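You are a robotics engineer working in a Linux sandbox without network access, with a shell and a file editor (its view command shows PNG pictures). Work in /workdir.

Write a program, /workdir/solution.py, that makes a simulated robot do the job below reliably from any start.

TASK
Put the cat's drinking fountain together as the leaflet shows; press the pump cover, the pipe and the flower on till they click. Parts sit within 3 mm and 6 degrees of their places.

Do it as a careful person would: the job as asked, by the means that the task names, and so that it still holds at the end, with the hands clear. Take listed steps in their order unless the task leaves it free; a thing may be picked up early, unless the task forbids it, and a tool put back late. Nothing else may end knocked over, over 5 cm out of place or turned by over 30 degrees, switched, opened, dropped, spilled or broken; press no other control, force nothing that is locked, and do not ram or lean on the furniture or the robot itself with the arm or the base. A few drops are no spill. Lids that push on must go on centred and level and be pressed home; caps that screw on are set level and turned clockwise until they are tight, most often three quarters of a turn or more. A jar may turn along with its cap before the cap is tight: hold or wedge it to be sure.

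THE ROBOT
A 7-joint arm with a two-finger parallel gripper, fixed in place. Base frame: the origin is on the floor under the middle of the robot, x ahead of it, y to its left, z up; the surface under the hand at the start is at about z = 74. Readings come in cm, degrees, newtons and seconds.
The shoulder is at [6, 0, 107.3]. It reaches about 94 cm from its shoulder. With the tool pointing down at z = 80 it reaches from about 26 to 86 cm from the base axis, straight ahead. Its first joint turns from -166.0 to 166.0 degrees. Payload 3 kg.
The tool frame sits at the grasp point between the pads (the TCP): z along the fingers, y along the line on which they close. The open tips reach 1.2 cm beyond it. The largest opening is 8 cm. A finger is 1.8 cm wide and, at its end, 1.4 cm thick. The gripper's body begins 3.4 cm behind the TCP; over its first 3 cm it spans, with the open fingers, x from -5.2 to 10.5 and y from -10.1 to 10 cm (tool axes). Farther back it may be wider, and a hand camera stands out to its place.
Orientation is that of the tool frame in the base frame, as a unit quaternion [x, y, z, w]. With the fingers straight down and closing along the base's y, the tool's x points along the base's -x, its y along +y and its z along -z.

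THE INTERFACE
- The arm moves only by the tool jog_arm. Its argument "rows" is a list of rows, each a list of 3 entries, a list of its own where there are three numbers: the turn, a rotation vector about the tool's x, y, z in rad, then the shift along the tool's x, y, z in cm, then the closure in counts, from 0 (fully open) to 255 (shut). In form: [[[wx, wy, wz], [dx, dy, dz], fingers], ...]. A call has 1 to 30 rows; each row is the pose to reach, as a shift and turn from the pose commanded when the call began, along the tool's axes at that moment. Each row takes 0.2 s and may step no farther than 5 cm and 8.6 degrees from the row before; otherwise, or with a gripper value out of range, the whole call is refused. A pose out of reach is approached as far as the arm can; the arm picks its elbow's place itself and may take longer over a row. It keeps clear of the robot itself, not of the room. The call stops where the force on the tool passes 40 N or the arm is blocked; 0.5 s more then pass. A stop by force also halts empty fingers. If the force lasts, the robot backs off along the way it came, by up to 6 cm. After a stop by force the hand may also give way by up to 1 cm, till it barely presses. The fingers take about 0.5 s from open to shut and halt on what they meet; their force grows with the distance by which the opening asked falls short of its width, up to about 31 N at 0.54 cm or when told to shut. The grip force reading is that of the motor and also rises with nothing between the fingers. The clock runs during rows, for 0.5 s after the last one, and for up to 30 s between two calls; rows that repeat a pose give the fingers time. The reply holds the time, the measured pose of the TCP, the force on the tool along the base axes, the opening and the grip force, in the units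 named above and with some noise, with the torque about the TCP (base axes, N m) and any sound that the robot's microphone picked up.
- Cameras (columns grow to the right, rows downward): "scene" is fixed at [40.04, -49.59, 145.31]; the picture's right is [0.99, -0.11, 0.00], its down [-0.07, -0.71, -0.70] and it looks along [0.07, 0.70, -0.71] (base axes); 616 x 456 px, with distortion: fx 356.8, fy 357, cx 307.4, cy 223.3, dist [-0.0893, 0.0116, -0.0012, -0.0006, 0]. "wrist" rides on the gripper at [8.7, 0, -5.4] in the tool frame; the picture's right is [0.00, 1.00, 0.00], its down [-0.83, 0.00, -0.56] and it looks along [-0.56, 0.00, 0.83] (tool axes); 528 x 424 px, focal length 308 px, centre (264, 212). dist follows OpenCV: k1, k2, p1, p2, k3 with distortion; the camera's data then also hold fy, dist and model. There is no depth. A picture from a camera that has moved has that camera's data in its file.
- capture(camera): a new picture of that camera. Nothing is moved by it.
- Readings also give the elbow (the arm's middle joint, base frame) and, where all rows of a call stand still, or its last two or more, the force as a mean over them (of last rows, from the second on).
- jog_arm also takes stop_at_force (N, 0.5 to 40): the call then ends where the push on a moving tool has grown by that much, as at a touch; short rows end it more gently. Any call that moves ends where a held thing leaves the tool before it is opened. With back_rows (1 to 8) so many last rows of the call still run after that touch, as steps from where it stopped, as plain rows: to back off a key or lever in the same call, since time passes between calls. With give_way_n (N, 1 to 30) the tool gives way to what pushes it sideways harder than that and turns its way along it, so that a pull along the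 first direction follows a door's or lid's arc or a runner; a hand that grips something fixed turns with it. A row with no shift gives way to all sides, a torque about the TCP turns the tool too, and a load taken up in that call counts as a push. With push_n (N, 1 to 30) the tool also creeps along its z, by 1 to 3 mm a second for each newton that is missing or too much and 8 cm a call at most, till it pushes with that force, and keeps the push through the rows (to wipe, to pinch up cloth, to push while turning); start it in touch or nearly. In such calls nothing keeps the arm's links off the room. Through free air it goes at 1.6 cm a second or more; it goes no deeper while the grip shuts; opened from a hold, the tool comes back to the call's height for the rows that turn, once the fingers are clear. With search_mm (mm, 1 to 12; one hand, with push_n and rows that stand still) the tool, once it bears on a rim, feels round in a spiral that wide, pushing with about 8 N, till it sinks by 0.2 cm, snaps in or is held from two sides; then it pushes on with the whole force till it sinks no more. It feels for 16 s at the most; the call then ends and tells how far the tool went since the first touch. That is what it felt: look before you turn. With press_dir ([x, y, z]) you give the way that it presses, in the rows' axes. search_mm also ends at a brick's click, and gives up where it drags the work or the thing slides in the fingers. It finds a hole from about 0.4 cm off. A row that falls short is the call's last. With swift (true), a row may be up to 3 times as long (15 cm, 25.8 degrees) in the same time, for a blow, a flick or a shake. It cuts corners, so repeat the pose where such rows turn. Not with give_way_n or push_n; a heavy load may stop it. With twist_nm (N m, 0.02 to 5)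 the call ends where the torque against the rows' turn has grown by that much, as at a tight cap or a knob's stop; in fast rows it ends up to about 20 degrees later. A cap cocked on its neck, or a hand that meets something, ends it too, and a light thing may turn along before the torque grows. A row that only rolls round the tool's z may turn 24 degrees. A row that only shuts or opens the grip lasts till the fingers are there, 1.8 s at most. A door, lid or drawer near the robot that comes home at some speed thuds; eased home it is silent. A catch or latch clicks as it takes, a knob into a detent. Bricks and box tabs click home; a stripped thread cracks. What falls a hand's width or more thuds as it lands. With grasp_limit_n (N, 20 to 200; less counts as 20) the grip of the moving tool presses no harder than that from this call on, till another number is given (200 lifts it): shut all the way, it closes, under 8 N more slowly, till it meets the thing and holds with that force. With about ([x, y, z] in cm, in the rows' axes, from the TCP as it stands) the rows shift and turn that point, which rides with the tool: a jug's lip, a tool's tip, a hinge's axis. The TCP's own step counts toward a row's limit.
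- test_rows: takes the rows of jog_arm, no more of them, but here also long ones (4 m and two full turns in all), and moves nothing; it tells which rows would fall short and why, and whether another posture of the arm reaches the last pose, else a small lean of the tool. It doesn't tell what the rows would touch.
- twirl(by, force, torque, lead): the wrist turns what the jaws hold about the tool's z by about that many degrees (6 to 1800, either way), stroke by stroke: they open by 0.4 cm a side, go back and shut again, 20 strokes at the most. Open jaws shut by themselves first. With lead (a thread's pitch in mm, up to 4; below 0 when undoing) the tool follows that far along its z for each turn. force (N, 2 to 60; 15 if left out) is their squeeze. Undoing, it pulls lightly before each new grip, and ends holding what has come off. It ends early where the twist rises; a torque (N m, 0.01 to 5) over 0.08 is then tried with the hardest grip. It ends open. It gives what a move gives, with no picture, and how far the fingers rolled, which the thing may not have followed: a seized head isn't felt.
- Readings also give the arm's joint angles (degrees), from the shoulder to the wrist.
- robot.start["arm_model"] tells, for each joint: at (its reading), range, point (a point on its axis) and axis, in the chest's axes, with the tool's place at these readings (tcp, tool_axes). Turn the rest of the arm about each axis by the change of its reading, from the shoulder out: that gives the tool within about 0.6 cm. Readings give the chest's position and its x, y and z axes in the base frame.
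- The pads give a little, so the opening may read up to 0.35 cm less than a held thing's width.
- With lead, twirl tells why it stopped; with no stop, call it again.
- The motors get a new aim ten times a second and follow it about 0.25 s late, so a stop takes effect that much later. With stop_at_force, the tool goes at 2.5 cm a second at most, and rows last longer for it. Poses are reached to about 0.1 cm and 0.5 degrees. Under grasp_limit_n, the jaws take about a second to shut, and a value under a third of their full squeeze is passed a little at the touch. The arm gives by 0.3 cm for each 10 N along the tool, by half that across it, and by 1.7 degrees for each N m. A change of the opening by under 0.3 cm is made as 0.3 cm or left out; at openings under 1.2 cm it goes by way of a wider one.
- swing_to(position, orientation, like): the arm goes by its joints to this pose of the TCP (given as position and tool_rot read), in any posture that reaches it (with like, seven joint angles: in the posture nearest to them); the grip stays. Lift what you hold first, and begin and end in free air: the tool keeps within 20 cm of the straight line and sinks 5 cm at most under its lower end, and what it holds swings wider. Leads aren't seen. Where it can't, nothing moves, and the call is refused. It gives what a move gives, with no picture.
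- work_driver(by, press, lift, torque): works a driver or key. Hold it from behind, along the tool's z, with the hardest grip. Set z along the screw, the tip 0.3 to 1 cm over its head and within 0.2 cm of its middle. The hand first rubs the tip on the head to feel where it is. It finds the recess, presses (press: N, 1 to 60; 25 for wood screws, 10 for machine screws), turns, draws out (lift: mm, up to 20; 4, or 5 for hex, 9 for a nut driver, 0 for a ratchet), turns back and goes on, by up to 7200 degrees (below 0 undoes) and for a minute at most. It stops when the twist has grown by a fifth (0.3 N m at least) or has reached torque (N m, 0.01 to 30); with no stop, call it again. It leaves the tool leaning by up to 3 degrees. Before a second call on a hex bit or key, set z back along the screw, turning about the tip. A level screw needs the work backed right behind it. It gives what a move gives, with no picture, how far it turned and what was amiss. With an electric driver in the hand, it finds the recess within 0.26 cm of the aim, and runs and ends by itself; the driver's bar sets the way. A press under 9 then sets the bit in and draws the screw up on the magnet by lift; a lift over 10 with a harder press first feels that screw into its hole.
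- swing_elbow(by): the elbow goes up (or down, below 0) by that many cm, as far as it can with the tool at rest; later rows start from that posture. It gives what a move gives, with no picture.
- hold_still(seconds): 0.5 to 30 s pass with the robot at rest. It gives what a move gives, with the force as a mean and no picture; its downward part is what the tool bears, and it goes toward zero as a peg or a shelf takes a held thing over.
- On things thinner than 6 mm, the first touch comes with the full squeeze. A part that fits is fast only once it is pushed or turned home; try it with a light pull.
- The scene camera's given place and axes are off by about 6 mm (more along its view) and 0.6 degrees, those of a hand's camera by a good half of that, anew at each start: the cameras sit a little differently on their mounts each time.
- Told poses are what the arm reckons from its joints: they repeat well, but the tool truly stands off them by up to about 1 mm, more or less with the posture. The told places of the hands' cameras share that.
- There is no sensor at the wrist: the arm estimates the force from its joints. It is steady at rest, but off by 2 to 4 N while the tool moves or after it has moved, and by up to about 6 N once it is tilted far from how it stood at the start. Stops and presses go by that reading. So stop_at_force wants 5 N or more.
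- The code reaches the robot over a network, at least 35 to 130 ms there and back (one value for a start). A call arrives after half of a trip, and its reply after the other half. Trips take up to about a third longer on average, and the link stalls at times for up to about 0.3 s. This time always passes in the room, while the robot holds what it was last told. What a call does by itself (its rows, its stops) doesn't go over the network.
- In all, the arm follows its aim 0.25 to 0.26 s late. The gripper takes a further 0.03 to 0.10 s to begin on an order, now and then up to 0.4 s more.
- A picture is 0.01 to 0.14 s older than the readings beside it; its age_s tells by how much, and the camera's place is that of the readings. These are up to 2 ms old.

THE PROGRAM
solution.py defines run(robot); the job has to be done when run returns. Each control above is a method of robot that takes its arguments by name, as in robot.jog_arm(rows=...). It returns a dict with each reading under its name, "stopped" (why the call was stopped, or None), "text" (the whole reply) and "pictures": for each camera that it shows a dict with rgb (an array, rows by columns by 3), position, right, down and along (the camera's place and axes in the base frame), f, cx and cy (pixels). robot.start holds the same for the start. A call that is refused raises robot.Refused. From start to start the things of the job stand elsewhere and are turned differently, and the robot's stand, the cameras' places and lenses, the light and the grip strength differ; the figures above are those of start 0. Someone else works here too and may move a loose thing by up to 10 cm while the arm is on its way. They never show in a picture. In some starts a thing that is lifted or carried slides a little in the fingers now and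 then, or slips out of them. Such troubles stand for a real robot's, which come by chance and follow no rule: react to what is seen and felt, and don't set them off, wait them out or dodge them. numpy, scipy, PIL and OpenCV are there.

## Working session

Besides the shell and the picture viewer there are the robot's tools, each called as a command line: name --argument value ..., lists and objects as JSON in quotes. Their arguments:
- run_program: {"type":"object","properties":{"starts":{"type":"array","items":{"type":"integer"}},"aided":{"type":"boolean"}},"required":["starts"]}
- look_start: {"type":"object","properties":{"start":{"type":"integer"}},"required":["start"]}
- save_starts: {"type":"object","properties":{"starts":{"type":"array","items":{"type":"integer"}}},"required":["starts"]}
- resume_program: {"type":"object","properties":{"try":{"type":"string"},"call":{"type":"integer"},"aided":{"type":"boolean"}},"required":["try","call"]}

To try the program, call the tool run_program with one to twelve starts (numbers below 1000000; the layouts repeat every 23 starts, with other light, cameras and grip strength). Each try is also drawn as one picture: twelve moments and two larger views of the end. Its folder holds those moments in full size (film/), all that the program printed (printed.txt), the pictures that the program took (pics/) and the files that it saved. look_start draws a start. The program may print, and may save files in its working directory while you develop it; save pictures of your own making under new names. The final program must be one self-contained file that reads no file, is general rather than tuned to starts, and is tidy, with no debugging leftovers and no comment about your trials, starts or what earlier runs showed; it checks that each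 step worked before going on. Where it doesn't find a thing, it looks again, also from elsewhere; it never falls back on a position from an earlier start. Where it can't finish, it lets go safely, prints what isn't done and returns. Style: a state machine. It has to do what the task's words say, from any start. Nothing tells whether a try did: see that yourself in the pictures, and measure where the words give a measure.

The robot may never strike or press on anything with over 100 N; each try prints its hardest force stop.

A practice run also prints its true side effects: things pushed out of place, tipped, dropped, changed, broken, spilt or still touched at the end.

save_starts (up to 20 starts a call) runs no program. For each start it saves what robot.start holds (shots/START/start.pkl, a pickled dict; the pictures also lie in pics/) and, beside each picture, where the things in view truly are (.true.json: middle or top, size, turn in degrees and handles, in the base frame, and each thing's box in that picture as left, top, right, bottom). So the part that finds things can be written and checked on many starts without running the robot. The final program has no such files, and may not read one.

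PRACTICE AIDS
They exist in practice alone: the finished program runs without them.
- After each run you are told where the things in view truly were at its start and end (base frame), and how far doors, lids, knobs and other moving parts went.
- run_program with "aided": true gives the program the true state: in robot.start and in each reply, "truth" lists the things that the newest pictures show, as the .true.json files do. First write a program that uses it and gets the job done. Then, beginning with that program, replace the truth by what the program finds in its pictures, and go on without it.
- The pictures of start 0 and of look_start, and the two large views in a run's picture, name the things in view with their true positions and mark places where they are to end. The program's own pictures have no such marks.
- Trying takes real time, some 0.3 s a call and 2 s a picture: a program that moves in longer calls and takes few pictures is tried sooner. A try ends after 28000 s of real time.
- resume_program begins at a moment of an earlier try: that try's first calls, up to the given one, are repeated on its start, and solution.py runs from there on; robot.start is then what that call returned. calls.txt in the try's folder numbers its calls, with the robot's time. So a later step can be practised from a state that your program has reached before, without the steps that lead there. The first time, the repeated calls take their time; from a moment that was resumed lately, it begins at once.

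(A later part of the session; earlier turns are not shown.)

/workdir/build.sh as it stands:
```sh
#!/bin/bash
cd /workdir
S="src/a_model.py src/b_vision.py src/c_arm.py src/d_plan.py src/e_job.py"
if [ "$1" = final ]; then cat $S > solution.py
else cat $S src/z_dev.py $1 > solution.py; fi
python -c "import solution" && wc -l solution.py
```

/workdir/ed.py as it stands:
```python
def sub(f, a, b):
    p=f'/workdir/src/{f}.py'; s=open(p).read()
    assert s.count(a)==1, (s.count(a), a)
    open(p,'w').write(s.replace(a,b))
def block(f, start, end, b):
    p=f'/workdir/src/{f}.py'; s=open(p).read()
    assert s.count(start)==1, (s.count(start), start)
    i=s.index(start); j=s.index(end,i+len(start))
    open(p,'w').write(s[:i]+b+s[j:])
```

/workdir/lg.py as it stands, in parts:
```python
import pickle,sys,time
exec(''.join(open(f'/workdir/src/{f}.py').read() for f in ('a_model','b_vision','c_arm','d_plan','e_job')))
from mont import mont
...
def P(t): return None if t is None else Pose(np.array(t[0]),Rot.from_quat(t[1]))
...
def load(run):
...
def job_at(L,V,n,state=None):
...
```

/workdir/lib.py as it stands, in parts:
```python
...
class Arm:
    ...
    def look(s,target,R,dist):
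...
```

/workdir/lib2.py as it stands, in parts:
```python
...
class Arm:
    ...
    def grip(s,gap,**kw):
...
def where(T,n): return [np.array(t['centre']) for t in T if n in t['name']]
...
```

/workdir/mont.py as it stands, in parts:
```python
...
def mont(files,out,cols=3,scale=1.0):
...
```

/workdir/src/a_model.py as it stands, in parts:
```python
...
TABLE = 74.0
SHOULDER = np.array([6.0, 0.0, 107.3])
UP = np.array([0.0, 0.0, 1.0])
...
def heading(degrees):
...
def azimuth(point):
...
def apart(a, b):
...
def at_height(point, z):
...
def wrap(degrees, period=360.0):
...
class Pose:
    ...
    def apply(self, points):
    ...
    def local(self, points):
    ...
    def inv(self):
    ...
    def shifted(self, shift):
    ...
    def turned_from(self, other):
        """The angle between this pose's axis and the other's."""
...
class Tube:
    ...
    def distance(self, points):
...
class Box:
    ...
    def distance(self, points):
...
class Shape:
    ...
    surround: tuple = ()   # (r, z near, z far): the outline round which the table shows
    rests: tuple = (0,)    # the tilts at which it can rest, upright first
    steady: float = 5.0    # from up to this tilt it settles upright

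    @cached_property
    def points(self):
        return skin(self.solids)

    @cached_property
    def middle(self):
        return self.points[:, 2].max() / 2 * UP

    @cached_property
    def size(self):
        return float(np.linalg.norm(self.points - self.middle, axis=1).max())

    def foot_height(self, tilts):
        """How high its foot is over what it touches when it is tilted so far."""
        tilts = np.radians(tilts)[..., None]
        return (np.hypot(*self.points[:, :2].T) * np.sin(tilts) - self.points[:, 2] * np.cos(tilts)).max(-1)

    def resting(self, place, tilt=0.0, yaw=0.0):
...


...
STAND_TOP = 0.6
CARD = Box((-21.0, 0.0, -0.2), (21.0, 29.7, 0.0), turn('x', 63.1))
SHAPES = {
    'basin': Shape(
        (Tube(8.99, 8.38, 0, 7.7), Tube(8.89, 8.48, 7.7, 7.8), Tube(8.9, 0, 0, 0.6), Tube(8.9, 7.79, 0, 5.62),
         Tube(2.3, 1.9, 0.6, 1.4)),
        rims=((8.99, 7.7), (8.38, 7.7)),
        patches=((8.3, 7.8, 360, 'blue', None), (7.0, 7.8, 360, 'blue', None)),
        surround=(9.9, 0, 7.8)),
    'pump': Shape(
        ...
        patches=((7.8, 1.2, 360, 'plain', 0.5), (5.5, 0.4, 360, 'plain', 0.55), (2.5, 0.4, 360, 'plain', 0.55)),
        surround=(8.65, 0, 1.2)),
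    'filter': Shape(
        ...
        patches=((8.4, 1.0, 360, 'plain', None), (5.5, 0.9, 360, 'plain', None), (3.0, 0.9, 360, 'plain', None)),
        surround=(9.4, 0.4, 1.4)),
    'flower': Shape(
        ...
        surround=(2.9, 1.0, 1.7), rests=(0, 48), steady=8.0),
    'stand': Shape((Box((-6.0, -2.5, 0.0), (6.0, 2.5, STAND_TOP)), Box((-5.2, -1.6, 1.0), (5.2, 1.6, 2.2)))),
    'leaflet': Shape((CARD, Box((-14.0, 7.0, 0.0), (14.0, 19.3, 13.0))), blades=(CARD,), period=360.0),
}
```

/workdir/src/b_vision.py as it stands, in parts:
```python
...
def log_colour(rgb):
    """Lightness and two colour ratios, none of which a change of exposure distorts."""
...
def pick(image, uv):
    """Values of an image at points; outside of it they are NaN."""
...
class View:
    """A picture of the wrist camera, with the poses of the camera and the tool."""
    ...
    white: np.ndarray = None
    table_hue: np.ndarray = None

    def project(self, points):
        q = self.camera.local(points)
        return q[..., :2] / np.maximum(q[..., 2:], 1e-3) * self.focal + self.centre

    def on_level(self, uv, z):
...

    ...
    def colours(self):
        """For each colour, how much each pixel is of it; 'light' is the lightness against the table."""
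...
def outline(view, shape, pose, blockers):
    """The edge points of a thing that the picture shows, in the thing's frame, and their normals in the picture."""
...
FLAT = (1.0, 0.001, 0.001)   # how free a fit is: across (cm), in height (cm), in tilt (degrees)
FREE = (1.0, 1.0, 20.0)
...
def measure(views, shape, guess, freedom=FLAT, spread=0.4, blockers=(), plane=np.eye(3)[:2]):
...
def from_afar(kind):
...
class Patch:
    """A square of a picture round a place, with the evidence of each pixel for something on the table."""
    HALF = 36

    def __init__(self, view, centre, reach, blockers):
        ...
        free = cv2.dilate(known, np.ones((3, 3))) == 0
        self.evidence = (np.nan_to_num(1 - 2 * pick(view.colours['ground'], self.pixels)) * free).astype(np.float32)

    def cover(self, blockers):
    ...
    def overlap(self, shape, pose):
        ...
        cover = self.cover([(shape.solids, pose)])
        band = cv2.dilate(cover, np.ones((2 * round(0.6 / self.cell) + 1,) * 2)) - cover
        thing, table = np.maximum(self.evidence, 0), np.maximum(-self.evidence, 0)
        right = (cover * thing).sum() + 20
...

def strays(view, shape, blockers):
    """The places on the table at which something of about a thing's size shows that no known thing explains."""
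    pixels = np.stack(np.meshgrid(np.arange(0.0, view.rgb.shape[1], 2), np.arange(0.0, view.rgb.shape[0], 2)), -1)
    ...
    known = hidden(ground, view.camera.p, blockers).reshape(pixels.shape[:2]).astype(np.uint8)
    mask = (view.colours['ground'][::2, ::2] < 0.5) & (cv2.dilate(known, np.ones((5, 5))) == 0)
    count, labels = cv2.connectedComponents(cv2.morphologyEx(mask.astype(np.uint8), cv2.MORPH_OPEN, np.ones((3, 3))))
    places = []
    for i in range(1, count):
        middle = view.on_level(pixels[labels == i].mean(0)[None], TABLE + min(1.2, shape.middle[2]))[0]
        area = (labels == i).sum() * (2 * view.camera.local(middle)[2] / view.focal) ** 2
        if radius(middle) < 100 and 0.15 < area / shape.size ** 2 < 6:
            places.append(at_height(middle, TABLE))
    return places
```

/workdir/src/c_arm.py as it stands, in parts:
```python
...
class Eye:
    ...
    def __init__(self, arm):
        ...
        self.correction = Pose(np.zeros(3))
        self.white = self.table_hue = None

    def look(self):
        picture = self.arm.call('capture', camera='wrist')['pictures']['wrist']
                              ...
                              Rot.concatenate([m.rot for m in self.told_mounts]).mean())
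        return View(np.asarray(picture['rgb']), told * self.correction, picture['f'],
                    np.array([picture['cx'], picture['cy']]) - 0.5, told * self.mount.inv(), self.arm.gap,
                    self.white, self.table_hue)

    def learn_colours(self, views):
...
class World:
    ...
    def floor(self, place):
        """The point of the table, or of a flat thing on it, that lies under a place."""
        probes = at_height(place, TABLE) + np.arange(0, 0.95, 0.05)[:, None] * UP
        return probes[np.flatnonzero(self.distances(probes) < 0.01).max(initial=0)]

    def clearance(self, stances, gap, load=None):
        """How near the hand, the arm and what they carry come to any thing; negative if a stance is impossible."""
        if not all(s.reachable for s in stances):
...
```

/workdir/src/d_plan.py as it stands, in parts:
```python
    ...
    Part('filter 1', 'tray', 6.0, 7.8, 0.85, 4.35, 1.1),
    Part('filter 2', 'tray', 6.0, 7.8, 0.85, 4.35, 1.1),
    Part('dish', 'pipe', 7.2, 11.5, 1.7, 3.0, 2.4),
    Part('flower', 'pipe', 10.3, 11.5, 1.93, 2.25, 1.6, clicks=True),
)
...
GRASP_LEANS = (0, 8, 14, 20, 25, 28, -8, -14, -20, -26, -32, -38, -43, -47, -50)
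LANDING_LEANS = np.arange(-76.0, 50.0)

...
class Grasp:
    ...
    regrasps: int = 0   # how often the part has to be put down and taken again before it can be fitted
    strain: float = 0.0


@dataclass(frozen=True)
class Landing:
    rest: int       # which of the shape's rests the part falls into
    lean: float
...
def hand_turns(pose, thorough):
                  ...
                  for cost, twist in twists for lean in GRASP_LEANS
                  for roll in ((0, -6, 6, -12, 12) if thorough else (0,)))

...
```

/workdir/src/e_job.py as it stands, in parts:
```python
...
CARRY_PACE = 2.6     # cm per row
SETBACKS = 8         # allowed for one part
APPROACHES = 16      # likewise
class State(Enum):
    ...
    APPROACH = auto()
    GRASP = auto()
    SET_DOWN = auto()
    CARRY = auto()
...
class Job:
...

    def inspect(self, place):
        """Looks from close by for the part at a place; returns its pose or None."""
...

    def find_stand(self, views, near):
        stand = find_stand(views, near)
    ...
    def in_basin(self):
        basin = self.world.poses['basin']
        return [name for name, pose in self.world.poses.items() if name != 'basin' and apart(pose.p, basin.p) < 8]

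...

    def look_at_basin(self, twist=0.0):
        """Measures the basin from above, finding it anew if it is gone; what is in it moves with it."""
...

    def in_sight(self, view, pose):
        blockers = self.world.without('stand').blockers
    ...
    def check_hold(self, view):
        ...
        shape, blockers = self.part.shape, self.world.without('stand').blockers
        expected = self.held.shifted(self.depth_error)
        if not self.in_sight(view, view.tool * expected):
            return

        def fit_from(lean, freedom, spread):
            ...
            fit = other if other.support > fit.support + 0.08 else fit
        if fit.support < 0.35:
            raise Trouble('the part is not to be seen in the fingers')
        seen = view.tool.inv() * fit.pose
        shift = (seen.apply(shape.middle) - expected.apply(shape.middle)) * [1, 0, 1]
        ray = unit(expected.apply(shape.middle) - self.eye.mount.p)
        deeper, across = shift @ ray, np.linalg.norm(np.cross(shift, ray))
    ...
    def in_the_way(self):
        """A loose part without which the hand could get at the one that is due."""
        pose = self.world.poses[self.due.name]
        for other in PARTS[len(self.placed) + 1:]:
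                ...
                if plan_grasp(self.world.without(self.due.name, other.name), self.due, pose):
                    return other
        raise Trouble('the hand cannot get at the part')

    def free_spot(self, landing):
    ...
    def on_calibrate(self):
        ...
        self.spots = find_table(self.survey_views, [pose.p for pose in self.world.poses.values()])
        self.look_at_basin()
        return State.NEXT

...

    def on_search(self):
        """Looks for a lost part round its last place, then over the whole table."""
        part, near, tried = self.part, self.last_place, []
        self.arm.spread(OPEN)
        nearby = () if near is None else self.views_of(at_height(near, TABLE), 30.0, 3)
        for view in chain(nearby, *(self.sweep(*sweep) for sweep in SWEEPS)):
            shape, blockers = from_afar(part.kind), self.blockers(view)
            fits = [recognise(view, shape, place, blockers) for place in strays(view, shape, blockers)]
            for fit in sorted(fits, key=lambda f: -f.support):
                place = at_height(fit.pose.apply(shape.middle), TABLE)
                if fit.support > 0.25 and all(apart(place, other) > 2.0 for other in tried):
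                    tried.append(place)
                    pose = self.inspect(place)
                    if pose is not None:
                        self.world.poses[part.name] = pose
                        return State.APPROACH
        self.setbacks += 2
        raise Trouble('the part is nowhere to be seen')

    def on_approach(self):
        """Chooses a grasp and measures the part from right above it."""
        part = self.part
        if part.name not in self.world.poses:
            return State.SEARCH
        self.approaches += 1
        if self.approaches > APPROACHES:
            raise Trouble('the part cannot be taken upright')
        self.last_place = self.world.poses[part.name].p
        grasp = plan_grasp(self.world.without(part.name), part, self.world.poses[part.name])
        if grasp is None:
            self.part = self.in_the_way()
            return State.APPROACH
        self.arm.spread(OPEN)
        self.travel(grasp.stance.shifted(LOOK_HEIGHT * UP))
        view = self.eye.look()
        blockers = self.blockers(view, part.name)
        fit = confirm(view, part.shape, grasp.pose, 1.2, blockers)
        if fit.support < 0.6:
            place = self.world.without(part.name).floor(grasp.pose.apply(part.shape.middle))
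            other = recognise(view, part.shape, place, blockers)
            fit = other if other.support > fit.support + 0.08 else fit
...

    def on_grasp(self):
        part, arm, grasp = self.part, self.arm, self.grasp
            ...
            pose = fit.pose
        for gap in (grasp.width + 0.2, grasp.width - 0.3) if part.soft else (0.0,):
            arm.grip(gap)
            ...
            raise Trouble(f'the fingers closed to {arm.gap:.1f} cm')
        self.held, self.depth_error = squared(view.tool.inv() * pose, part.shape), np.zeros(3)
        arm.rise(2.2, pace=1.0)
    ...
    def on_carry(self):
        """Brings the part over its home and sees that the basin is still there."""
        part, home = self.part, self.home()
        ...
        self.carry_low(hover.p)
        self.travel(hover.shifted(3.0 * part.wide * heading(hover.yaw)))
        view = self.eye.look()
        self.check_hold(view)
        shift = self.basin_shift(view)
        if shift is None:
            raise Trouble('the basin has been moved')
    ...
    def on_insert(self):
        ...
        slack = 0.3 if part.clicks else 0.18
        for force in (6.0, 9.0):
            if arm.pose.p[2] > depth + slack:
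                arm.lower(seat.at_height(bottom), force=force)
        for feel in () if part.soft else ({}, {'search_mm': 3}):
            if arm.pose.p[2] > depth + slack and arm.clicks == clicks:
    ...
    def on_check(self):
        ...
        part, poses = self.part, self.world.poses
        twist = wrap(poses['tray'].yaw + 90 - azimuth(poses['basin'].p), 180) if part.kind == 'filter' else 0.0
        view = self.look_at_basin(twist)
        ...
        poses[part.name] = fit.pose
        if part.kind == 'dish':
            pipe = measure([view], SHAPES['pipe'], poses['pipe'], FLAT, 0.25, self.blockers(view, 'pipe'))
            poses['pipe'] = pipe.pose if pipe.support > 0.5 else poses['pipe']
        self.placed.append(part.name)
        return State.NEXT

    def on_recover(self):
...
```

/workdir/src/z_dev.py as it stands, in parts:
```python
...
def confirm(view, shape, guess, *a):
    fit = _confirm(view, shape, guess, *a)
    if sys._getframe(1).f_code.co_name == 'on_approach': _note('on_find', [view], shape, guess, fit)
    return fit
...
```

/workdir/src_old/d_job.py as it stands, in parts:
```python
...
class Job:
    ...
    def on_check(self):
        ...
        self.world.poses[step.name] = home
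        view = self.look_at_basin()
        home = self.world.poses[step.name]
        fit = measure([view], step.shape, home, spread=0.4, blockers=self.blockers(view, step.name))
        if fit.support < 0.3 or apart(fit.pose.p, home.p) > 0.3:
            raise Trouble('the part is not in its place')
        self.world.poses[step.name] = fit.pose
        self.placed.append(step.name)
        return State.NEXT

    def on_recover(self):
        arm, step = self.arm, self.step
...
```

```bash
cd /workdir && cat t7.py | head -30; cat > t9.py <<'E'
from lg import *
L,V=load('024_start3'); j=job_at(L,V,232); part=PARTS[7]; pose=j.world.poses.pop('filter 2'); print(pose.p, j.world.poses['leaflet'].p, j.world.poses['leaflet'].yaw,j.world.poses['leaflet'].local(pose.p))
res=[]
for tw in range(-99,190,3):
  for lean in range(-54,31,2):
    for roll in range(-15,16,3):
      if not Stance(pose.p+2*UP-0.6*heading(azimuth(pose.p)),azimuth(pose.p)+tw,lean,roll).reachable: continue
      for g in grasps(part,pose,tw,lean,roll):
        if g.stance.reachable:
            pts,_=hand_points(g.opening); d=j.world.distances(g.stance.pose.apply(pts))
            res.append((round(j.world.clearance([g.stance],g.opening),2),tw,lean,roll,tuple(pts[d.argmin()].round(1))))
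res.sort(reverse=True)
for r in res[:6]+[r for r in res if r[1]<0][:3]+[r for r in res if r[1]>90][:3]: print(*r)
# basin visibility past a held dish
for run,n in (('024_start8',281),('024_start11',329),('024_start6',341)):
    L,V=load(run); v=V[n]; b=v.world.poses['basin']; out=[]
    for f,l in ((0,0),(0,2),(2,2),(4,2),(2,3),(4,3),(4,0),(6,1),(-2,3),(0,3),(0,4)):
        d=v.tool.rot.apply([-f,l,0]); w=replace(v,camera=v.camera.shifted(d),tool=v.tool.shifted(d))
        out.append(f"{f+3},{l}:{len(outline(w,SHAPES['basin'],b,[(SHAPES['dish'].solids,w.tool*v.held)])[0])}")
    print(*out)
E
python t9.py
```

```text
from lg import *
from layouts import layout
def world(st):
    W=World(); n=0
    for t in layout(st):
        k=kind(t); p=at_height(t['centre'],t['foot_top_z'][0])
        if k=='leaflet': p=p-9.65*heading(t['yaw']+90)
        if k=='filter': n+=1; k=f'filter {n}'
        if k.split()[0] in SHAPES: W.poses[k]=Pose(p,turn('z',t['yaw']))
    return W
if __name__=='__main__':
  for st in range(12):
    W=world(st); out=[]
    for s in PARTS:
        t0=time.time(); pose=W.poses.pop(s.name); g=plan_grasp(W,s,pose)
        if g is None: out.append(f'{s.name} FAIL {time.time()-t0:.0f}s'); continue
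        room=W.clearance([g.stance.shifted(h*UP) for h in (0,2,5,10)],g.opening); q=g.stance.polar
        if g.regrasps or room<1.3: out.append(f"{s.name} r{q[0]:.0f} tw{q[3]:.0f} l{q[4]:.0f} ro{q[5]:.0f} room{room:.1f} {time.time()-t0:.0f}s")
    print(st,out)
[ 73.27 -53.26  74.  ] [ 73.08 -23.69  74.  ] -109.42150707695541 [27.83 10.01 -0.  ]
0.09 12 24 -3 (np.float64(1.5), np.float64(10.2), np.float64(-10.5))
0.07 6 26 0 (np.float64(3.0), np.float64(9.7), np.float64(-10.5))
0.06 12 28 0 (np.float64(0.5), np.float64(10.2), np.float64(-10.5))
0.05 180 -34 0 (np.float64(-3.0), np.float64(-7.6), np.float64(-10.5))
0.05 180 -40 -3 (np.float64(-2.5), np.float64(-10.2), np.float64(-10.5))
0.05 168 -26 -3 (np.float64(2.0), np.float64(-7.5), np.float64(-16.0))
0.05 -12 28 0 (np.float64(-2.0), np.float64(7.5), np.float64(-16.0))
0.02 -9 24 0 (np.float64(-1.0), np.float64(7.5), np.float64(-16.0))
0.02 -12 24 3 (np.float64(6.0), np.float64(7.5), np.float64(-11.0))
0.05 180 -34 0 (np.float64(-3.0), np.float64(-7.6), np.float64(-10.5))
0.05 180 -40 -3 (np.float64(-2.5), np.float64(-10.2), np.float64(-10.5))
0.05 168 -26 -3 (np.float64(2.0), np.float64(-7.5), np.float64(-16.0))
3,0:0 3,2:9 5,2:1 7,2:0 5,3:0 7,3:0 7,0:6 9,1:6 1,3:5 3,3:0 3,4:0
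3,0:1 3,2:2 5,2:0 7,2:0 5,3:0 7,3:0 7,0:7 9,1:1 1,3:3 3,3:0 3,4:0
3,0:22 3,2:24 5,2:26 7,2:22 5,3:13 7,3:11 7,0:26 9,1:23 1,3:27 3,3:28 3,4:5
```

```bash
cd /workdir && python - <<'E'
from ed import *
sub('a_model',"'leaflet': Shape((CARD, Box((-14.0, 7.0, 0.0), (14.0, 19.3, 13.0))), blades=(CARD,), period=360.0),",
"'leaflet': Shape(\n        (replace(CARD, low=(-21.0, 0.0, -1.0)), Box((-14.0, 7.0, 0.0), (14.0, 19.3, 13.0))),\n        blades=(CARD,), period=360.0),")
E
cat > t9.py <<'E'
from lg import *
L,V=load('024_start3'); j=job_at(L,V,232); part=PARTS[7]; pose=j.world.poses.pop('filter 2'); W=j.world
az=azimuth(pose.p)
for d in range(-180,180,15):
    way=heading(az+d); ok=[k for k in (2,4,6,8) if plan_grasp(W,part,pose.shifted(k*way),False)]
    best=(-9,)
    for side in (0,90,180,270):
      tw=45+wrap(d+side-45)
      for lean in GRASP_LEANS:
        for roll in (0,-10,10,-18,18,-23,23,-27,27):
            s=Stance(at_height(pose.p-3.6*way,lowest_tcp(lean,roll,0.0)),az+tw,lean,roll); s=s.shifted(-0.8*s.pose.axis*[1,1,0])
            if s.pose.apply(TIP*UP)[2]<TABLE+1.3: best=max(best,(round(W.clearance([s,s.shifted(5*way)],0.0),1),tw,lean,roll))
    print(d,ok,best)
best=[]
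for tw in range(-95,190,5):
  for lean in GRASP_LEANS:
    for roll in (0,-10,10,-18,18,-23,23,-27,27,-33,33):
        s=Stance(at_height(pose.p,TABLE+3.3),az+tw,lean,roll); s=s.shifted(-0.5*heading(az)); best.append((round(W.clearance([s],0.0),1),tw,lean,roll))
print(sorted(best)[-5:])
E
python t9.py
```

```text
-180 [4, 6, 8] (-1.0, 180.0, 28, 18)
-165 [4, 6, 8] (-1.0, 195.0, 28, 18)
-150 [4, 6, 8] (-1.0, 210.0, 28, 18)
-135 [4, 6, 8] (-1.0, 135.0, 28, 18)
-120 [6, 8] (-0.4, 150.0, -26, -18)
-105 [6, 8] (-0.3, 75.0, 20, -23)
-90 [4, 6, 8] (-0.4, 0.0, 28, 18)
-75 [8] (-0.4, 105.0, -8, -23)
-60 [] (-0.4, 120.0, -14, -23)
-45 [] (-0.5, 135.0, -20, -18)
-30 [] (-0.4, 60.0, 20, -23)
-15 [] (-0.4, -15.0, 28, 18)
0 [] (-0.5, 180.0, -32, 10)
15 [] (-0.5, 15.0, 28, -10)
30 [] (-0.5, 120.0, -20, -23)
45 [] (-0.4, 135.0, -20, -18)
60 [] (-0.3, 150.0, -20, -18)
75 [] (-0.3, 165.0, -20, -18)
90 [] (-0.2, 90.0, 8, -23)
105 [] (-0.4, 15.0, 28, -10)
120 [] (-0.5, 30.0, 28, -18)
135 [] (-1.0, 135.0, 28, 18)
150 [] (-1.0, 150.0, 28, 18)
165 [] (-1.0, 165.0, 28, 18)
[(2.0, 100, 14, -27), (2.1, 90, 20, -23), (2.2, 85, 25, -23), (2.2, 95, 20, -27), (2.4, 90, 25, -27)]
```

View /workdir/runs/024_start3/film.png

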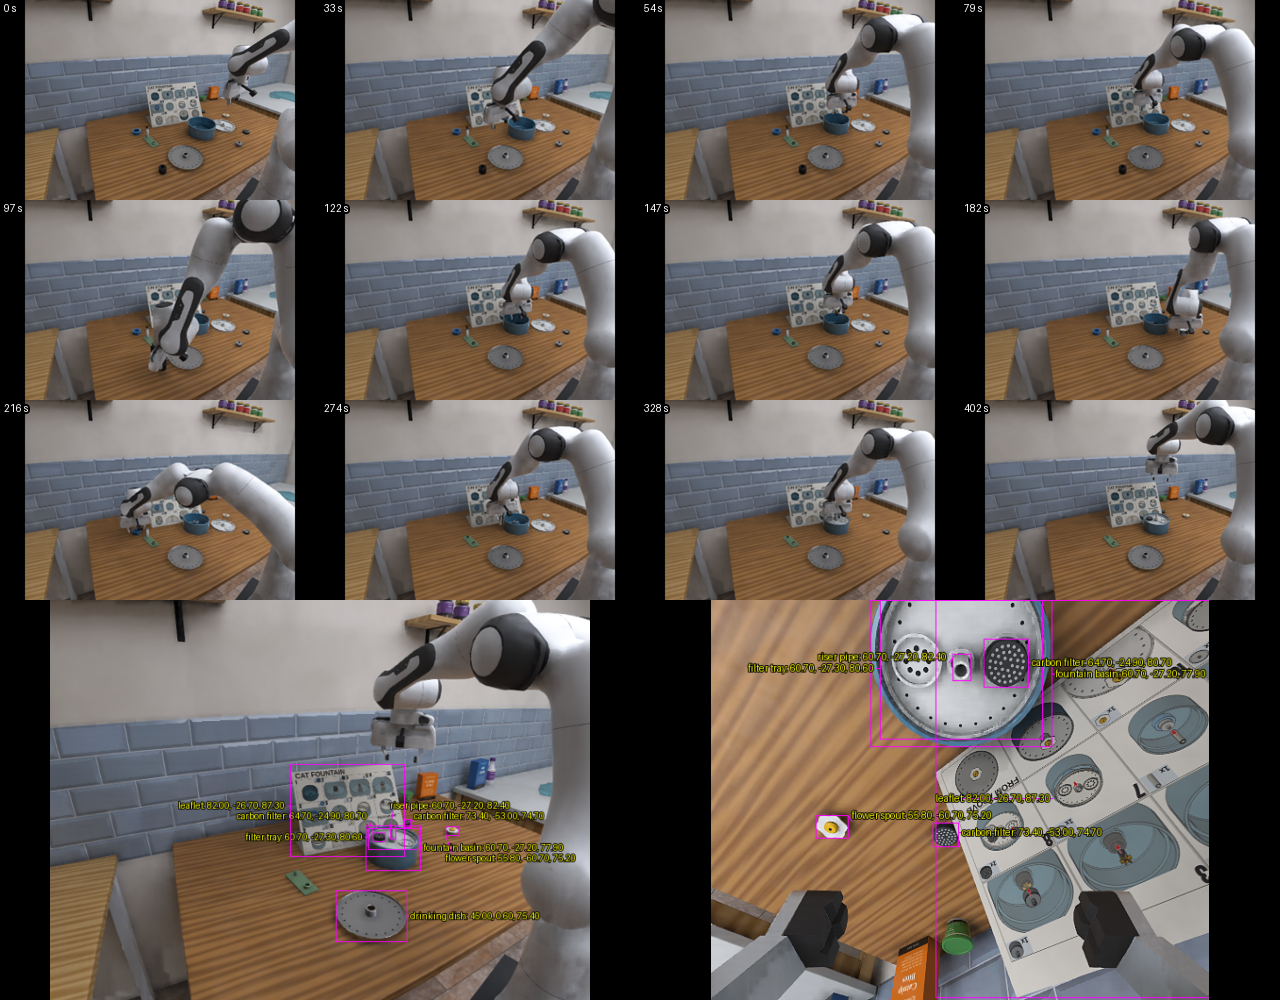

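```bash
cd /workdir && cat > t9.py <<'E'
from lg import *
import lg
L,V=load('024_start3'); j=job_at(L,V,232); part=PARTS[7]; pose=j.world.poses.pop('filter 2'); W=j.world
lg.TURN_RANGE=(-1000,1000)
res=[]
for tw in range(-180,180,6):
  for lean in range(-56,31,4):
    for roll in range(-12,13,6):
      if not Stance(pose.p+2*UP-0.6*heading(azimuth(pose.p)),azimuth(pose.p)+tw,lean,roll).reachable: continue
      for g in grasps(part,pose,tw,lean,roll):
        if g.stance.reachable:
            res.append((round(W.clearance([g.stance.shifted(h*UP) for h in (0,2,5)],g.opening),2),round(W.clearance([g.stance.shifted(10*UP)],g.opening),2),tw,lean,roll,np.round(g.stance.posture[2:])))
res.sort(key=lambda r:-r[0])
for tw in sorted({r[2] for r in res}):
    r=next(r for r in res if r[2]==tw)
    if r[0]>-0.2: print(*r)
S=pickle.load(open('shots/3/start.pkl','rb')); m=S['arm_model']; print(m if isinstance(m,list) else {k:np.array(v).round(2).tolist() for k,v in m.items()}); print(S['position'])
E
python t9.py
```

```text
Traceback (most recent call last):
  File "/workdir/t9.py", line 17, in <module>
    S=pickle.load(open('shots/3/start.pkl','rb')); m=S['arm_model']; print(m if isinstance(m,list) else {k:np.array(v).round(2).tolist() for k,v in m.items()}); print(S['position'])
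                                                                                                           ~~~~~~~~~~~~~~~~~^^^
numpy._core._exceptions._UFuncOutputCastingError: Cannot cast ufunc 'multiply' output from dtype('float64') to dtype('bool') with casting rule 'same_kind'
```

```bash
cd /workdir && cat > t9.py <<'E'
from lg import *
import lg
L,V=load('024_start3'); j=job_at(L,V,232); part=PARTS[7]; pose=j.world.poses.pop('filter 2'); W=j.world
lg.TURN_RANGE=(-1000,1000)
lf=W.poses['leaflet']
for tw,lean,roll in ((-135,-44,0),(-147,-44,0),(-123,-48,0),(-120,-44,6),(30,28,-6),(45,28,-10),(60,28,-14)):
    gs=list(grasps(part,pose,tw,lean,roll))
    s=Stance(pose.p+1.1*UP,azimuth(pose.p)+tw,lean,roll); s=s.shifted(-0.4*s.pose.axis); s=s.at_height(max(s.p[2],lowest_tcp(lean,roll,5.6)))
    pts,_=hand_points(5.6); Q=s.pose.apply(pts)
    print(tw,lean,roll,len(gs),s.reachable,np.round(s.posture[2:]),round(np.linalg.norm(s.posture[1]-SHOULDER),1),s.p[2].round(1),end=' ')
    for k in W.poses:
        d=World({k:W.poses[k]}).distances(Q)
        if d.min()<1: print(k,d.min().round(1),pts[d.argmin()],lf.local(Q[d.argmin()]),end=' ')
    print('arm',(W.distances(np.linspace(*s.posture[:2],6)[2:],12).min()-ARM_RADIUS).round(1))
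E
python t9.py
```

```text
-135 -44 0 1 True [ 24. -91.] 71.2 75.7 leaflet -0.5 [ -1.84 -10.2   -3.4 ] [20.4   1.97  2.87] arm 5.2
-147 -44 0 1 True [ 12. -92.] 70.0 75.7 leaflet -0.5 [ 3.   -8.67 -7.  ] [20.14  5.01  8.82] arm 3.2
-123 -48 0 1 False [ 38. -86.] 72.7 75.7 leaflet -0.0 [ 2.3  -9.69 -3.4 ] [20.99  3.03  5.67] arm 5.2
-120 -44 6 0 False [ 38. -83.] 72.1 76.1 leaflet -0.1 [ 2.3  -9.69 -3.4 ] [20.87  2.64  5.06] arm 5.2
30 28 -6 0 True [27. 47.] 70.6 76.0 leaflet -0.5 [ 0.5 10.2 -7. ] [17.98  4.1   6.9 ] arm 4.2
45 28 -10 0 True [29. 68.] 70.8 76.3 leaflet -0.4 [-2.3   7.65 -7.  ] [20.5   4.83  8.1 ] arm 5.2
60 28 -14 0 True [32. 88.] 71.1 76.5 leaflet -0.5 [-2.3  10.2  -3.85] [19.46  2.77  4.37] arm 5.2
```

```bash
cd /workdir && cat > t9.py <<'E'
from lg import *
import glob,collections
R=collections.defaultdict(list)
for run in sorted(glob.glob('runs/02[34]_*')):
    try: L,V=load(run[5:])
    except Exception as e: print(run,e); continue
    seen=set()
    for e in L:
        if e[0]=='fit' and e[1]=='on_check' and e[3] not in seen:
            seen.add(e[3]); v=V[e[3]]; g=P(e[4]); bl=v.world.without('stand',v.step).blockers
            f=measure([v],SHAPES[e[2]],g,(1.0,0.3,0.001),0.4,bl)
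            R[e[2]].append([*(f.pose.p-g.p),f.support,apart(P(e[5]).p,g.p),e[6]])
for k,r in R.items():
    r=np.array(r); print(k,len(r),'dz',r[:,2].mean().round(2),r[:,2].std().round(2),abs(r[:,2]).max().round(2),'dxy',np.hypot(*r[:,:2].T).max().round(2),'sup',r[:,3].min().round(2),'flat dxy',r[:,4].max().round(2),r[:,5].min().round(2))
E
python t9.py; grep -h "on_find" runs/02[34]_*/dev.txt | awk '{print $3,$5}' | sort | awk '{a[$1]=a[$1]" "$2} END{for(k in a) print k,substr(a[k],1,50)}'
```

```text
pump 11 dz 0.64 0.11 0.81 dxy 0.34 sup 0.58 flat dxy 0.12 0.59
impeller 11 dz 0.57 0.1 0.74 dxy 0.32 sup 0.69 flat dxy 0.12 0.59
cover 11 dz -0.02 0.06 0.13 dxy 0.19 sup 0.92 flat dxy 0.14 0.92
ring 10 dz 0.01 0.09 0.2 dxy 0.19 sup 0.71 flat dxy 0.19 0.66
pipe 10 dz 0.08 0.04 0.19 dxy 0.14 sup 0.92 flat dxy 0.08 0.92
tray 10 dz -0.02 0.02 0.03 dxy 0.13 sup 0.84 flat dxy 0.13 0.84
filter 19 dz 0.09 0.07 0.21 dxy 0.17 sup 0.65 flat dxy 0.17 0.63
dish 7 dz 0.0 0.02 0.03 dxy 0.0 sup 0.93 flat dxy 0.0 0.93
flower 7 dz -0.08 0.02 0.1 dxy 0.07 sup 0.88 flat dxy 0.09 0.83
flower  0.82 0.82 0.83 0.84 0.85 0.85 0.85 0.85 0.87 0.87
pipe  0.85 0.88 0.91 0.92 0.92 0.93 0.94 0.94 0.94 0.94
dish  0.00 0.96 0.97 0.97 0.97 0.97 0.97 0.97 0.97 0.97
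pump  0.62 0.63 0.64 0.65 0.66 0.68 0.69 0.75 0.75 0.76
ring  0.00 0.00 0.72 0.78 0.79 0.80 0.82 0.82 0.83 0.84
filter  0.79 0.79 0.80 0.84 0.87 0.87 0.89 0.89 0.90 0.91
impeller  0.43 0.43 0.46 0.46 0.46 0.47 0.48 0.48 0.48 0.49
cover  0.81 0.81 0.87 0.87 0.88 0.89 0.89 0.89 0.89 0.90
tray  0.89 0.89 0.91 0.91 0.92 0.92 0.92 0.92 0.92 0.92
```

```bash
cd /workdir && cat > t9.py <<'E'
from lg import *
import glob
ims=[];ims2=[]
for run in sorted(glob.glob('runs/024_*'))[:6]:
    try: L,V=load(run[5:])
    except Exception as e: print(run,e); continue
    e=next(e for e in L if e[0]=='fit' and e[1]=='on_find' and e[2]=='impeller'); v=V[e[3]]; p=P(e[5]); s=SHAPES['impeller']
    pa=Patch(v,p.apply(s.middle),1.2*s.size+1,[]); print(round(measure([v],s,p).support,2),round(pa.overlap(s,p),2))
    px=pa.pixels.astype(np.float32); a=cv2.remap(v.rgb[:,:,::-1].copy(),px[...,0],px[...,1],cv2.INTER_LINEAR)
    b=np.dstack([(pa.evidence+1)*127]*2+[pa.cover([(s.solids,p)])*255]).astype(np.uint8); ims.append(a); ims2.append(b)
mont(ims+ims2,'/tmp/m.png',len(ims),2.5)
E
python t9.py
```

```text
0.76 0.65
0.76 0.6
0.74 0.64
0.75 0.63
0.75 0.64
0.67 0.64
```

View /tmp/m.png

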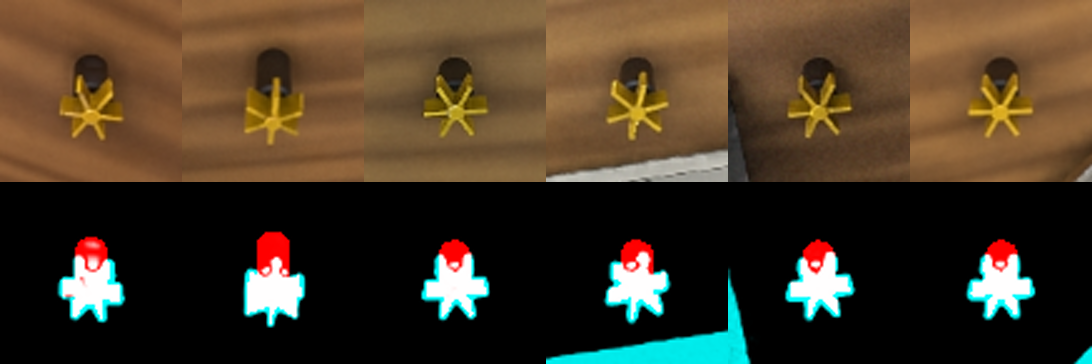

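```bash
cd /workdir && cp -r src /tmp/src_b && python - <<'E'
from ed import *
# ---- vision
sub('b_vision',"    table_hue: np.ndarray = None\n","    table_hue: np.ndarray = None\n    before: 'View' = None    # an earlier picture from the same place\n    squash: float = 1.0      # narrows the model of a thing that the fingers squeeze\n")
sub('b_vision',"np.maximum(q[..., 2:], 1e-3) * self.focal + self.centre","np.maximum(q[..., 2:], 1e-3) * self.focal * [self.squash, 1] + self.centre")
sub('b_vision','''    @cached_property
    def is_wood(self):''','''    @cached_property
    def novelty(self):
        """For each pixel, from -1 where it is as it was before to 1 where it has changed; 0 with no earlier picture."""
        if self.before is None:
            return np.zeros(self.rgb.shape[:2], np.float32)
        height, width = self.rgb.shape[:2]
        corners = np.float32([[0, 0], [width, 0], [0, height / 2], [width, height / 2]])
        earlier = self.before.project(self.on_level(corners, TABLE + 3)).astype(np.float32)
        then = cv2.warpPerspective(log_colour(self.before.rgb), cv2.getPerspectiveTransform(earlier, corners),
                                   (width, height), borderMode=cv2.BORDER_REPLICATE)
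        now = log_colour(self.rgb)
        now -= np.median(now - then, (0, 1))
        beyond = np.maximum(now - cv2.dilate(then, np.ones((3, 3))), cv2.erode(then, np.ones((3, 3))) - now)
        return np.clip(beyond.max(2) / 0.05 - 1, -1, 1)

    @cached_property
    def is_wood(self):''')
sub('b_vision',"        self.evidence = (np.nan_to_num(1 - 2 * pick(view.colours['ground'], self.pixels)) * free).astype(np.float32)\n",
"""        lit = np.clip(2 * pick(view.colours['light'], self.pixels) + 1.7, 0.5, 1)
        foreign = np.nan_to_num(1 - 2 * lit * pick(view.colours['ground'], self.pixels))
        self.evidence = np.where(free, foreign, np.nan_to_num(pick(view.novelty, self.pixels))).astype(np.float32)
""")
sub('b_vision',"with the evidence of each pixel for something on the table.","with the evidence of each pixel for an unknown thing.")
sub('b_vision',"        band = cv2.dilate(cover, np.ones((2 * round(0.6 / self.cell) + 1,) * 2)) - cover\n",
"        band = cv2.dilate(cover, np.ones((2 * round(0.7 / self.cell) + 1,) * 2)) - cv2.dilate(cover, np.ones((3, 3)))\n")
sub('b_vision','''def strays(view, shape, blockers):
    """The places on the table at which''','''def strays(view, shape, blockers, level):
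    """The places on a level at which''')
sub('b_vision',"    mask = (view.colours['ground'][::2, ::2] < 0.5) & (cv2.dilate(known, np.ones((5, 5))) == 0)\n",
"    mask = np.where(cv2.dilate(known, np.ones((5, 5))), view.novelty[::2, ::2] > 0,\n                    view.colours['ground'][::2, ::2] < 0.5)\n")
sub('b_vision',"[None], TABLE + min(1.2, shape.middle[2]))[0]","[None], level + min(1.2, shape.middle[2]))[0]")
sub('b_vision',"places.append(at_height(middle, TABLE))","places.append(middle)")
# ---- model
sub('a_model',"    rests: tuple = (0,) ","    deck: float = 0.0      # the height of a flat top on which other things can lie\n    rests: tuple = (0,) ")
sub('a_model',"surround=(9.9, 0, 7.8)),","surround=(9.9, 0, 7.8), deck=0.6),")
sub('a_model',"surround=(8.65, 0, 1.2)),","surround=(8.65, 0, 1.2), deck=0.4),")
sub('a_model',"surround=(9.4, 0.4, 1.4)),","surround=(9.4, 0.4, 1.4), deck=0.9),")
sub('a_model',"    'stand': Shape((Box((-6.0, -2.5, 0.0), (6.0, 2.5, STAND_TOP)), Box((-5.2, -1.6, 1.0), (5.2, 1.6, 2.2)))),",
"    'stand': Shape(\n        (Box((-6.0, -2.5, 0.0), (6.0, 2.5, STAND_TOP)), Box((-5.2, -1.6, 1.0), (5.2, 1.6, 2.2))), deck=STAND_TOP),")
sub('d_plan',"10.3, 11.5, 1.93, 2.25, 1.6","10.3, 11.5, 0.85, 4.75, 1.6")
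# ---- arm
block('c_arm',"        probes = at_height(place, TABLE) + np.arange","\n    def clearance","""        levels = [TABLE]
        for name, pose in self.poses.items():
            shape = SHAPES[kind_of(name)]
            probe = at_height(pose.local(place), shape.deck - 0.05)
            if shape.deck and min(solid.distance(probe) for solid in shape.solids) < 0:
                levels.append(pose.p[2] + shape.deck)
        return at_height(place, max(levels))
""")
sub('c_arm',"        self.white = self.table_hue = None\n","        self.white = self.table_hue = None\n        self.memory = []   # views with which later ones from the same place are compared\n")
sub('c_arm',"""        return View(np.asarray(picture['rgb']), told * self.correction, picture['f'],
                    np.array([picture['cx'], picture['cy']]) - 0.5, told * self.mount.inv(), self.arm.gap,
                    self.white, self.table_hue)
""","""        tool = told * self.mount.inv()
        alike = [view for view in self.memory if np.linalg.norm(view.tool.p - tool.p) < 0.6
                 and (view.tool.rot.inv() * tool.rot).magnitude() < 0.03]
        return View(np.asarray(picture['rgb']), told * self.correction, picture['f'],
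                    np.array([picture['cx'], picture['cy']]) - 0.5, tool, self.arm.gap,
                    self.white, self.table_hue, alike[-1] if alike else None)
""")
# ---- plan
sub('d_plan',"    strain: float = 0.0\n\n\n@dataclass(frozen=True)\nclass Landing","    strain: float = 0.0\n    drag: np.ndarray = None   # where the shut fingers only press on its top: how far they pull it\n\n\n@dataclass(frozen=True)\nclass Landing")
sub('d_plan',"((0, -6, 6, -12, 12) if thorough else (0,))","(ROLLS if thorough else (0,))")
sub('d_plan',"LANDING_LEANS = ","ROLLS = (0, -6, 6, -12, 12, -19, 19, -25, 25)\nLANDING_LEANS = ")
open('src/d_plan.py','a').write('''

def plan_drag(others, part, pose):
    """How to pull a part, which the hand cannot get round, with the finger tips to where it can; or None."""
    points = pose.apply(part.shape.points)
    top = at_height(pose.apply(part.shape.middle), points[:, 2].max())
    drags = [length * heading(azimuth(top) + 180 + angle)
             for angle in (0, -25, 25, -50, 50, -75, 75, -100, 100) for length in (6.0, 9.0)]
    drags = [drag for drag in drags
             if others.distances(np.vstack([points + s * drag for s in np.linspace(0.25, 1, 6)])).min() > 0.3
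             and plan_grasp(others, part, pose.shifted(0.8 * drag), thorough=False)]
    best = (0.2, None)
    for _, twist, lean, roll in hand_turns(Pose(top), True) if drags else ():
        stance = Stance(top, azimuth(top) + twist, lean, roll)
        tips = stance.pose.apply([[x, y, TIP] for x in (-0.9, 0.9) for y in (-1.4, 1.4)])
        stance = stance.shifted(top - tips[tips[:, 2] < tips[:, 2].min() + 0.1].mean(0))
        room = others.clearance([stance.shifted(h * UP) for h in (0, 3, 6, LOOK_HEIGHT)], 0.0)
        for drag in drags if room > best[0] else ():
            least = min(room, others.clearance([stance.shifted(s * drag) for s in (0.3, 0.6, 1.0)], 0.0))
            if least > best[0]:
                best = (least, Grasp(stance, pose, 0.0, 0.0, drag=drag))
        if best[0] > 1.3:
            break
    return best[1]
''')
# ---- job
sub('e_job',"    GRASP = auto()\n","    DRAG = auto()\n    GRASP = auto()\n")
block('e_job',"    def inspect(self, place):","    def find_stand(",'''    def locate(self, view, pose):
        """Measures the part at or near a pose; returns its pose or None."""
        shape, blockers = self.part.shape, self.blockers(view, self.part.name)
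        fit = confirm(view, shape, pose, 1.2, blockers)
        if fit.support < 0.6:
            other = recognise(view, shape, self.world.without(self.part.name).floor(pose.apply(shape.middle)), blockers)
            fit = other if other.support > fit.support + 0.08 else fit
        return fit.pose if fit.support > 0.4 else None

    def inspect(self, pose):
        """Looks from close by at what seemed to be the part; returns its pose or None."""
        place = self.world.floor(pose.apply(self.part.shape.middle))
        for view in self.views_of(place, 19.0, 2):
            if self.part.kind == 'pipe':
                self.find_stand([view], place)
            found = self.locate(view, pose.shifted(self.world.floor(place) - place))
            if found is not None:
                return found
        return None

''')
sub('e_job',"""        expected = self.held.shifted(self.depth_error)
""","""        expected = self.held.shifted(self.depth_error)
        if self.part.soft:
            view = replace(view, squash=view.gap / self.grasp.width)
""")
sub('e_job',"""        if fit.support < 0.35:
            raise Trouble('the part is not to be seen in the fingers')
        seen = view.tool.inv() * fit.pose
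""","""        if fit.support < 0.35:
            self.arm.grip(0.0)
            raise Trouble('the part is not to be seen in the fingers')
        seen = squared(view.tool.inv() * fit.pose, shape)
""")
sub('e_job',"        shift = (seen.apply(shape.middle) - expected.apply(shape.middle)) * [1, 0, 1]\n","        shift = seen.apply(shape.middle) - expected.apply(shape.middle)\n")
sub('e_job',"""                    return other
        raise Trouble('the hand cannot get at the part')
""","""                    return other
        return None
""")
sub('e_job',"the one that is due.\"\"\"\n        pose","the one that is due, or None.\"\"\"\n        pose")
block('e_job',"    def on_search(self):","    def on_grasp(self):",'''    def on_search(self):
        """Looks for a lost part in the basin if it was lost there, round its last place, then over the whole table."""
        part, near, tried = self.part, self.last_place, []
        self.arm.spread(OPEN)
        views = chain(() if near is None else self.views_of(at_height(near, TABLE), 30.0, 3),
                      *(self.sweep(*sweep) for sweep in SWEEPS))
        looks = ((view, TABLE) for view in views)
        if near is not None and apart(near, self.world.poses['basin'].p) < 13:
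            view = self.look_at_basin()
            if part is self.due and not part.clicks and self.at_home(view, Pose(self.home()), 0.55) is not None:
                self.world.poses[part.name] = Pose(self.home())
                return State.CHECK
            looks = chain([(view, self.world.floor(self.world.poses['basin'].apply([5, 0, 0]))[2])], looks)
        for view, level in looks:
            shape, blockers = from_afar(part.kind), self.blockers(view)
            fits = [recognise(view, shape, self.world.floor(place), blockers)
                    for place in strays(view, shape, blockers, level)]
            for fit in sorted(fits, key=lambda f: -f.support):
                place = fit.pose.apply(shape.middle)
                if fit.support > 0.25 and all(apart(place, other) > 2.0 for other in tried):
                    tried.append(place)
                    pose = self.inspect(fit.pose)
                    if pose is not None:
                        self.world.poses[part.name] = pose
                        return State.APPROACH
        self.setbacks += 2
        raise Trouble('the part is nowhere to be seen')

    def on_approach(self):
        """Chooses a grasp and measures the part from right above it."""
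        part = self.part
        if part.name not in self.world.poses:
            return State.SEARCH
        self.approaches += 1
        if self.approaches > APPROACHES:
            raise Trouble('the part cannot be taken upright')
        others, pose = self.world.without(part.name), self.world.poses[part.name]
        self.last_place = pose.p
        grasp = plan_grasp(others, part, pose)
        if grasp is None and part is self.due:
            self.part = self.in_the_way() or part
            if self.part is not part:
                return State.APPROACH
        grasp = grasp or plan_drag(others, part, pose)
        if grasp is None:
            del self.world.poses[part.name]
            raise Trouble('the hand cannot get at the part')
        self.arm.spread(OPEN)
        self.travel(grasp.stance.shifted(LOOK_HEIGHT * UP))
        pose = self.locate(self.eye.look(), grasp.pose)
        if pose is None:
            del self.world.poses[part.name]
            return State.SEARCH
        self.world.poses[part.name] = pose
        shift = pose.apply(part.shape.middle) - grasp.pose.apply(part.shape.middle)
        if np.linalg.norm(shift) > 0.6 or pose.turned_from(grasp.pose) > 6:
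            return State.APPROACH
        self.grasp = replace(grasp, stance=grasp.stance.shifted(shift), pose=pose)
        return State.GRASP if grasp.drag is None else State.DRAG

    def on_drag(self):
        arm, stance, drag = self.arm, self.grasp.stance, self.grasp.drag
        arm.grip(0.0)
        arm.move(stance.shifted(1.5 * UP))
        arm.lower(stance.shifted(-1.0 * UP), force=5.0)
        way = [arm.pose.shifted(share * drag) for share in np.linspace(0, 1, 24)]
        arm.jog(way, push_n=6, press_dir=arm.pose.rot.inv().apply(-UP).tolist())
        arm.rise(3.0)
        self.world.poses[self.part.name] = self.grasp.pose.shifted(drag)
        return State.APPROACH

''')
block('e_job',"        for gap in (grasp.width + 0.2, grasp.width - 0.3)","        self.held, self.depth_error","""        arm.grip(FOAM_GRIP * grasp.width if part.soft else 0.0)
        if not (0.8 if grasp.regrasps or part.soft else grasp.width - 0.6) < arm.gap < grasp.width + 0.3:
            raise Trouble(f'the fingers closed to {arm.gap:.1f} cm')
""")
sub('e_job',"SETBACKS = 8 ","FOAM_GRIP = 0.87     # the share of its width to which foam is squeezed\nSETBACKS = 8 ")
sub('e_job',"""        self.travel(hover.shifted(3.0 * part.wide * heading(hover.yaw)))
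        view = self.eye.look()
        self.check_hold(view)
        shift = self.basin_shift(view)
""","""        self.travel(hover)
        view = self.eye.look()
        self.check_hold(view)
        shift = np.zeros(3) if part.wide else self.basin_shift(view)
""")
sub('e_job',"sees that the basin is still there.","sees that the basin is still there, unless the part hides it.")
block('e_job',"        for force in (6.0, 9.0):","        for feel in ()","""        if part.soft:
            arm.lower(self.aim(COVER_SHOULDER + 0.25))
            arm.grip(part.width - 0.28)
        for force in (12.0, 18.0) if part.soft else (6.0, 9.0):
            if arm.pose.p[2] > depth + slack:
                arm.lower(seat.at_height(bottom), force=force)
""")
sub('e_job',"SETBACKS = 8 ","COVER_SHOULDER = 5.3   # from this height down the foam ring has to be round\nSETBACKS = 8 ")
block('e_job',"        twist = wrap(poses['tray'].yaw + 90","        if part.kind == 'dish':","""        view = self.look_at_basin()
        pose = self.at_home(view, poses[part.name], 0.4)
        if pose is None:
            self.last_place = poses.pop(part.name).p
            fit = measure([view], part.shape, Pose(self.last_place + 0.5 * UP), FREE, 1.5, self.blockers(view))
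            if fit.support > 0.5:
                poses[part.name] = fit.pose
            raise Trouble('the part is not in its place')
        poses[part.name] = pose
""")
sub('e_job',"""        self.placed.append(part.name)
""","""        self.placed.append(part.name)
        self.eye.memory.append(self.look_at_basin() if part.kind == 'tray' else view)
""")
sub('e_job',"    def look_at_basin(self, twist=0.0):","    def look_at_basin(self):")
sub('e_job',"""            basin = self.world.poses['basin']
            over = Stance(""","""            basin, twist = self.world.poses['basin'], 0.0
            if self.due.kind == 'filter':
                twist = wrap(self.world.poses['tray'].yaw + 90 - azimuth(basin.p), 180)
            over = Stance(""")
sub('e_job',"    def in_sight(self, view, pose):",'''    def at_home(self, view, home, support):
        """The pose of the due part if a view of the basin shows it in its place, else None."""
        part = self.due
        freedom = FREE if part.wide else (1.0, 0.3, 0.001) if part.soft else FLAT
        fit = measure([view], part.shape, home, freedom, 0.4, self.blockers(view, part.name))
        there = fit.support > support and np.linalg.norm(fit.pose.p - home.p) < 0.36 and fit.pose.tilt < 4
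        return fit.pose if there else None

    def in_sight(self, view, pose):''')
sub('e_job',"        self.look_at_basin()\n        return State.NEXT","        self.eye.memory = [*self.survey_views, self.look_at_basin()]\n        return State.NEXT")
# harness
sub('z_dev',"== 'on_approach': _note('on_find'","== 'locate': _note('on_find'")
E
cat > mkres.py <<'E'
"""mkres.py run call [state] : writes x0.py, which restores the job's state at that call (a state boundary)."""
from lg import *
run,n=sys.argv[1],int(sys.argv[2]); L,V=load(run)
e=[e for e in L if e[0]=='state' and e[2]==n][-1]; S=e[3]
sv=[v for v in V.values() if v.state=='on_survey']; w=[v for v in V.values() if v.state=='on_calibrate'][-1].world
S=dict(S,spots=np.array(find_table(sv,[p.p for p in w.poses.values()]),np.int8))
open('x0.py','w').write(f'''
_S = pickle.loads({pickle.dumps(S)!r})
def _P(t): return None if t is None else Pose(np.array(t[0]), Rot.from_quat(t[1]))
def _restore(j):
    j.world = World({{k: _P(p) for k, p in _S['world'].items()}}); j.placed = list(_S['placed']); j.spots = list(_S['spots'].astype(float))
    j.eye.mount = _P(_S['mount']); j.eye.told_mounts = [0] * 10; j.eye.correction = _P(_S['corr']); j.eye.white = _S['white']; j.eye.table_hue = _S['hue']
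    j.arm.counts = _S['counts']; j.eye.memory = [j.look_at_basin()]
    return State.NEXT
Job.on_survey = _restore
''')
print(e[1],S['placed'])
E
grep on_next runs/024_start3/dev.txt | tail -1; python mkres.py 024_start3 232; ./build.sh x0.py
```

```text
on_next filter 1 #232 t378 cpu15
on_recover ['pump', 'impeller', 'cover', 'ring', 'pipe', 'tray', 'filter 1']
2039 solution.py
```

resume_program --try "024_start3" --call 232 --aided true

```text
start 3: the program ran to its end; ended at 563 s after 115 calls; force stops 0; side effects: none; picture: runs/027_start3/film.png
truly, at the start (base frame, cm): fountain basin middle [54.6, -25.1, 77.9], turned -102.0 degrees; fountain pump middle [45.5, 15.6, 75.6], turned 117.0 degrees; pump impeller middle [81.8, -0.5, 75.6], turned -18.0 degrees; foam ring middle [81.1, 8.2, 75.1], turned -37.0 degrees; filter tray middle [49.4, -44.4, 75.0], turned -8.0 degrees; carbon filter middle [34.3, -48.7, 74.7], turned 110.0 degrees; carbon filter middle [73.4, -53.0, 74.7], turned -140.0 degrees; drinking dish middle [45.0, 0.6, 75.4], turned -91.0 degrees; pump cover middle [31.4, -31.2, 75.5], turned 89.0 degrees; riser pipe middle [71.5, 5.9, 77.7], turned -95.0 degrees; flower spout middle [55.8, -60.7, 75.2], turned -134.0 degrees
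truly, at the end (base frame, cm): fountain basin middle [60.7, -27.2, 77.9], turned -101.0 degrees; drinking dish middle [60.7, -27.3, 82.6], turned -117.0 degrees; flower spout middle [60.7, -27.2, 85.5], turned -109.0 degrees; leaflet middle [82.0, -26.7, 87.3], turned -109.0 degrees; drying stand middle [68.0, 6.2, 75.1], turned 175.0 degrees
#115 The fountain is assembled.
```

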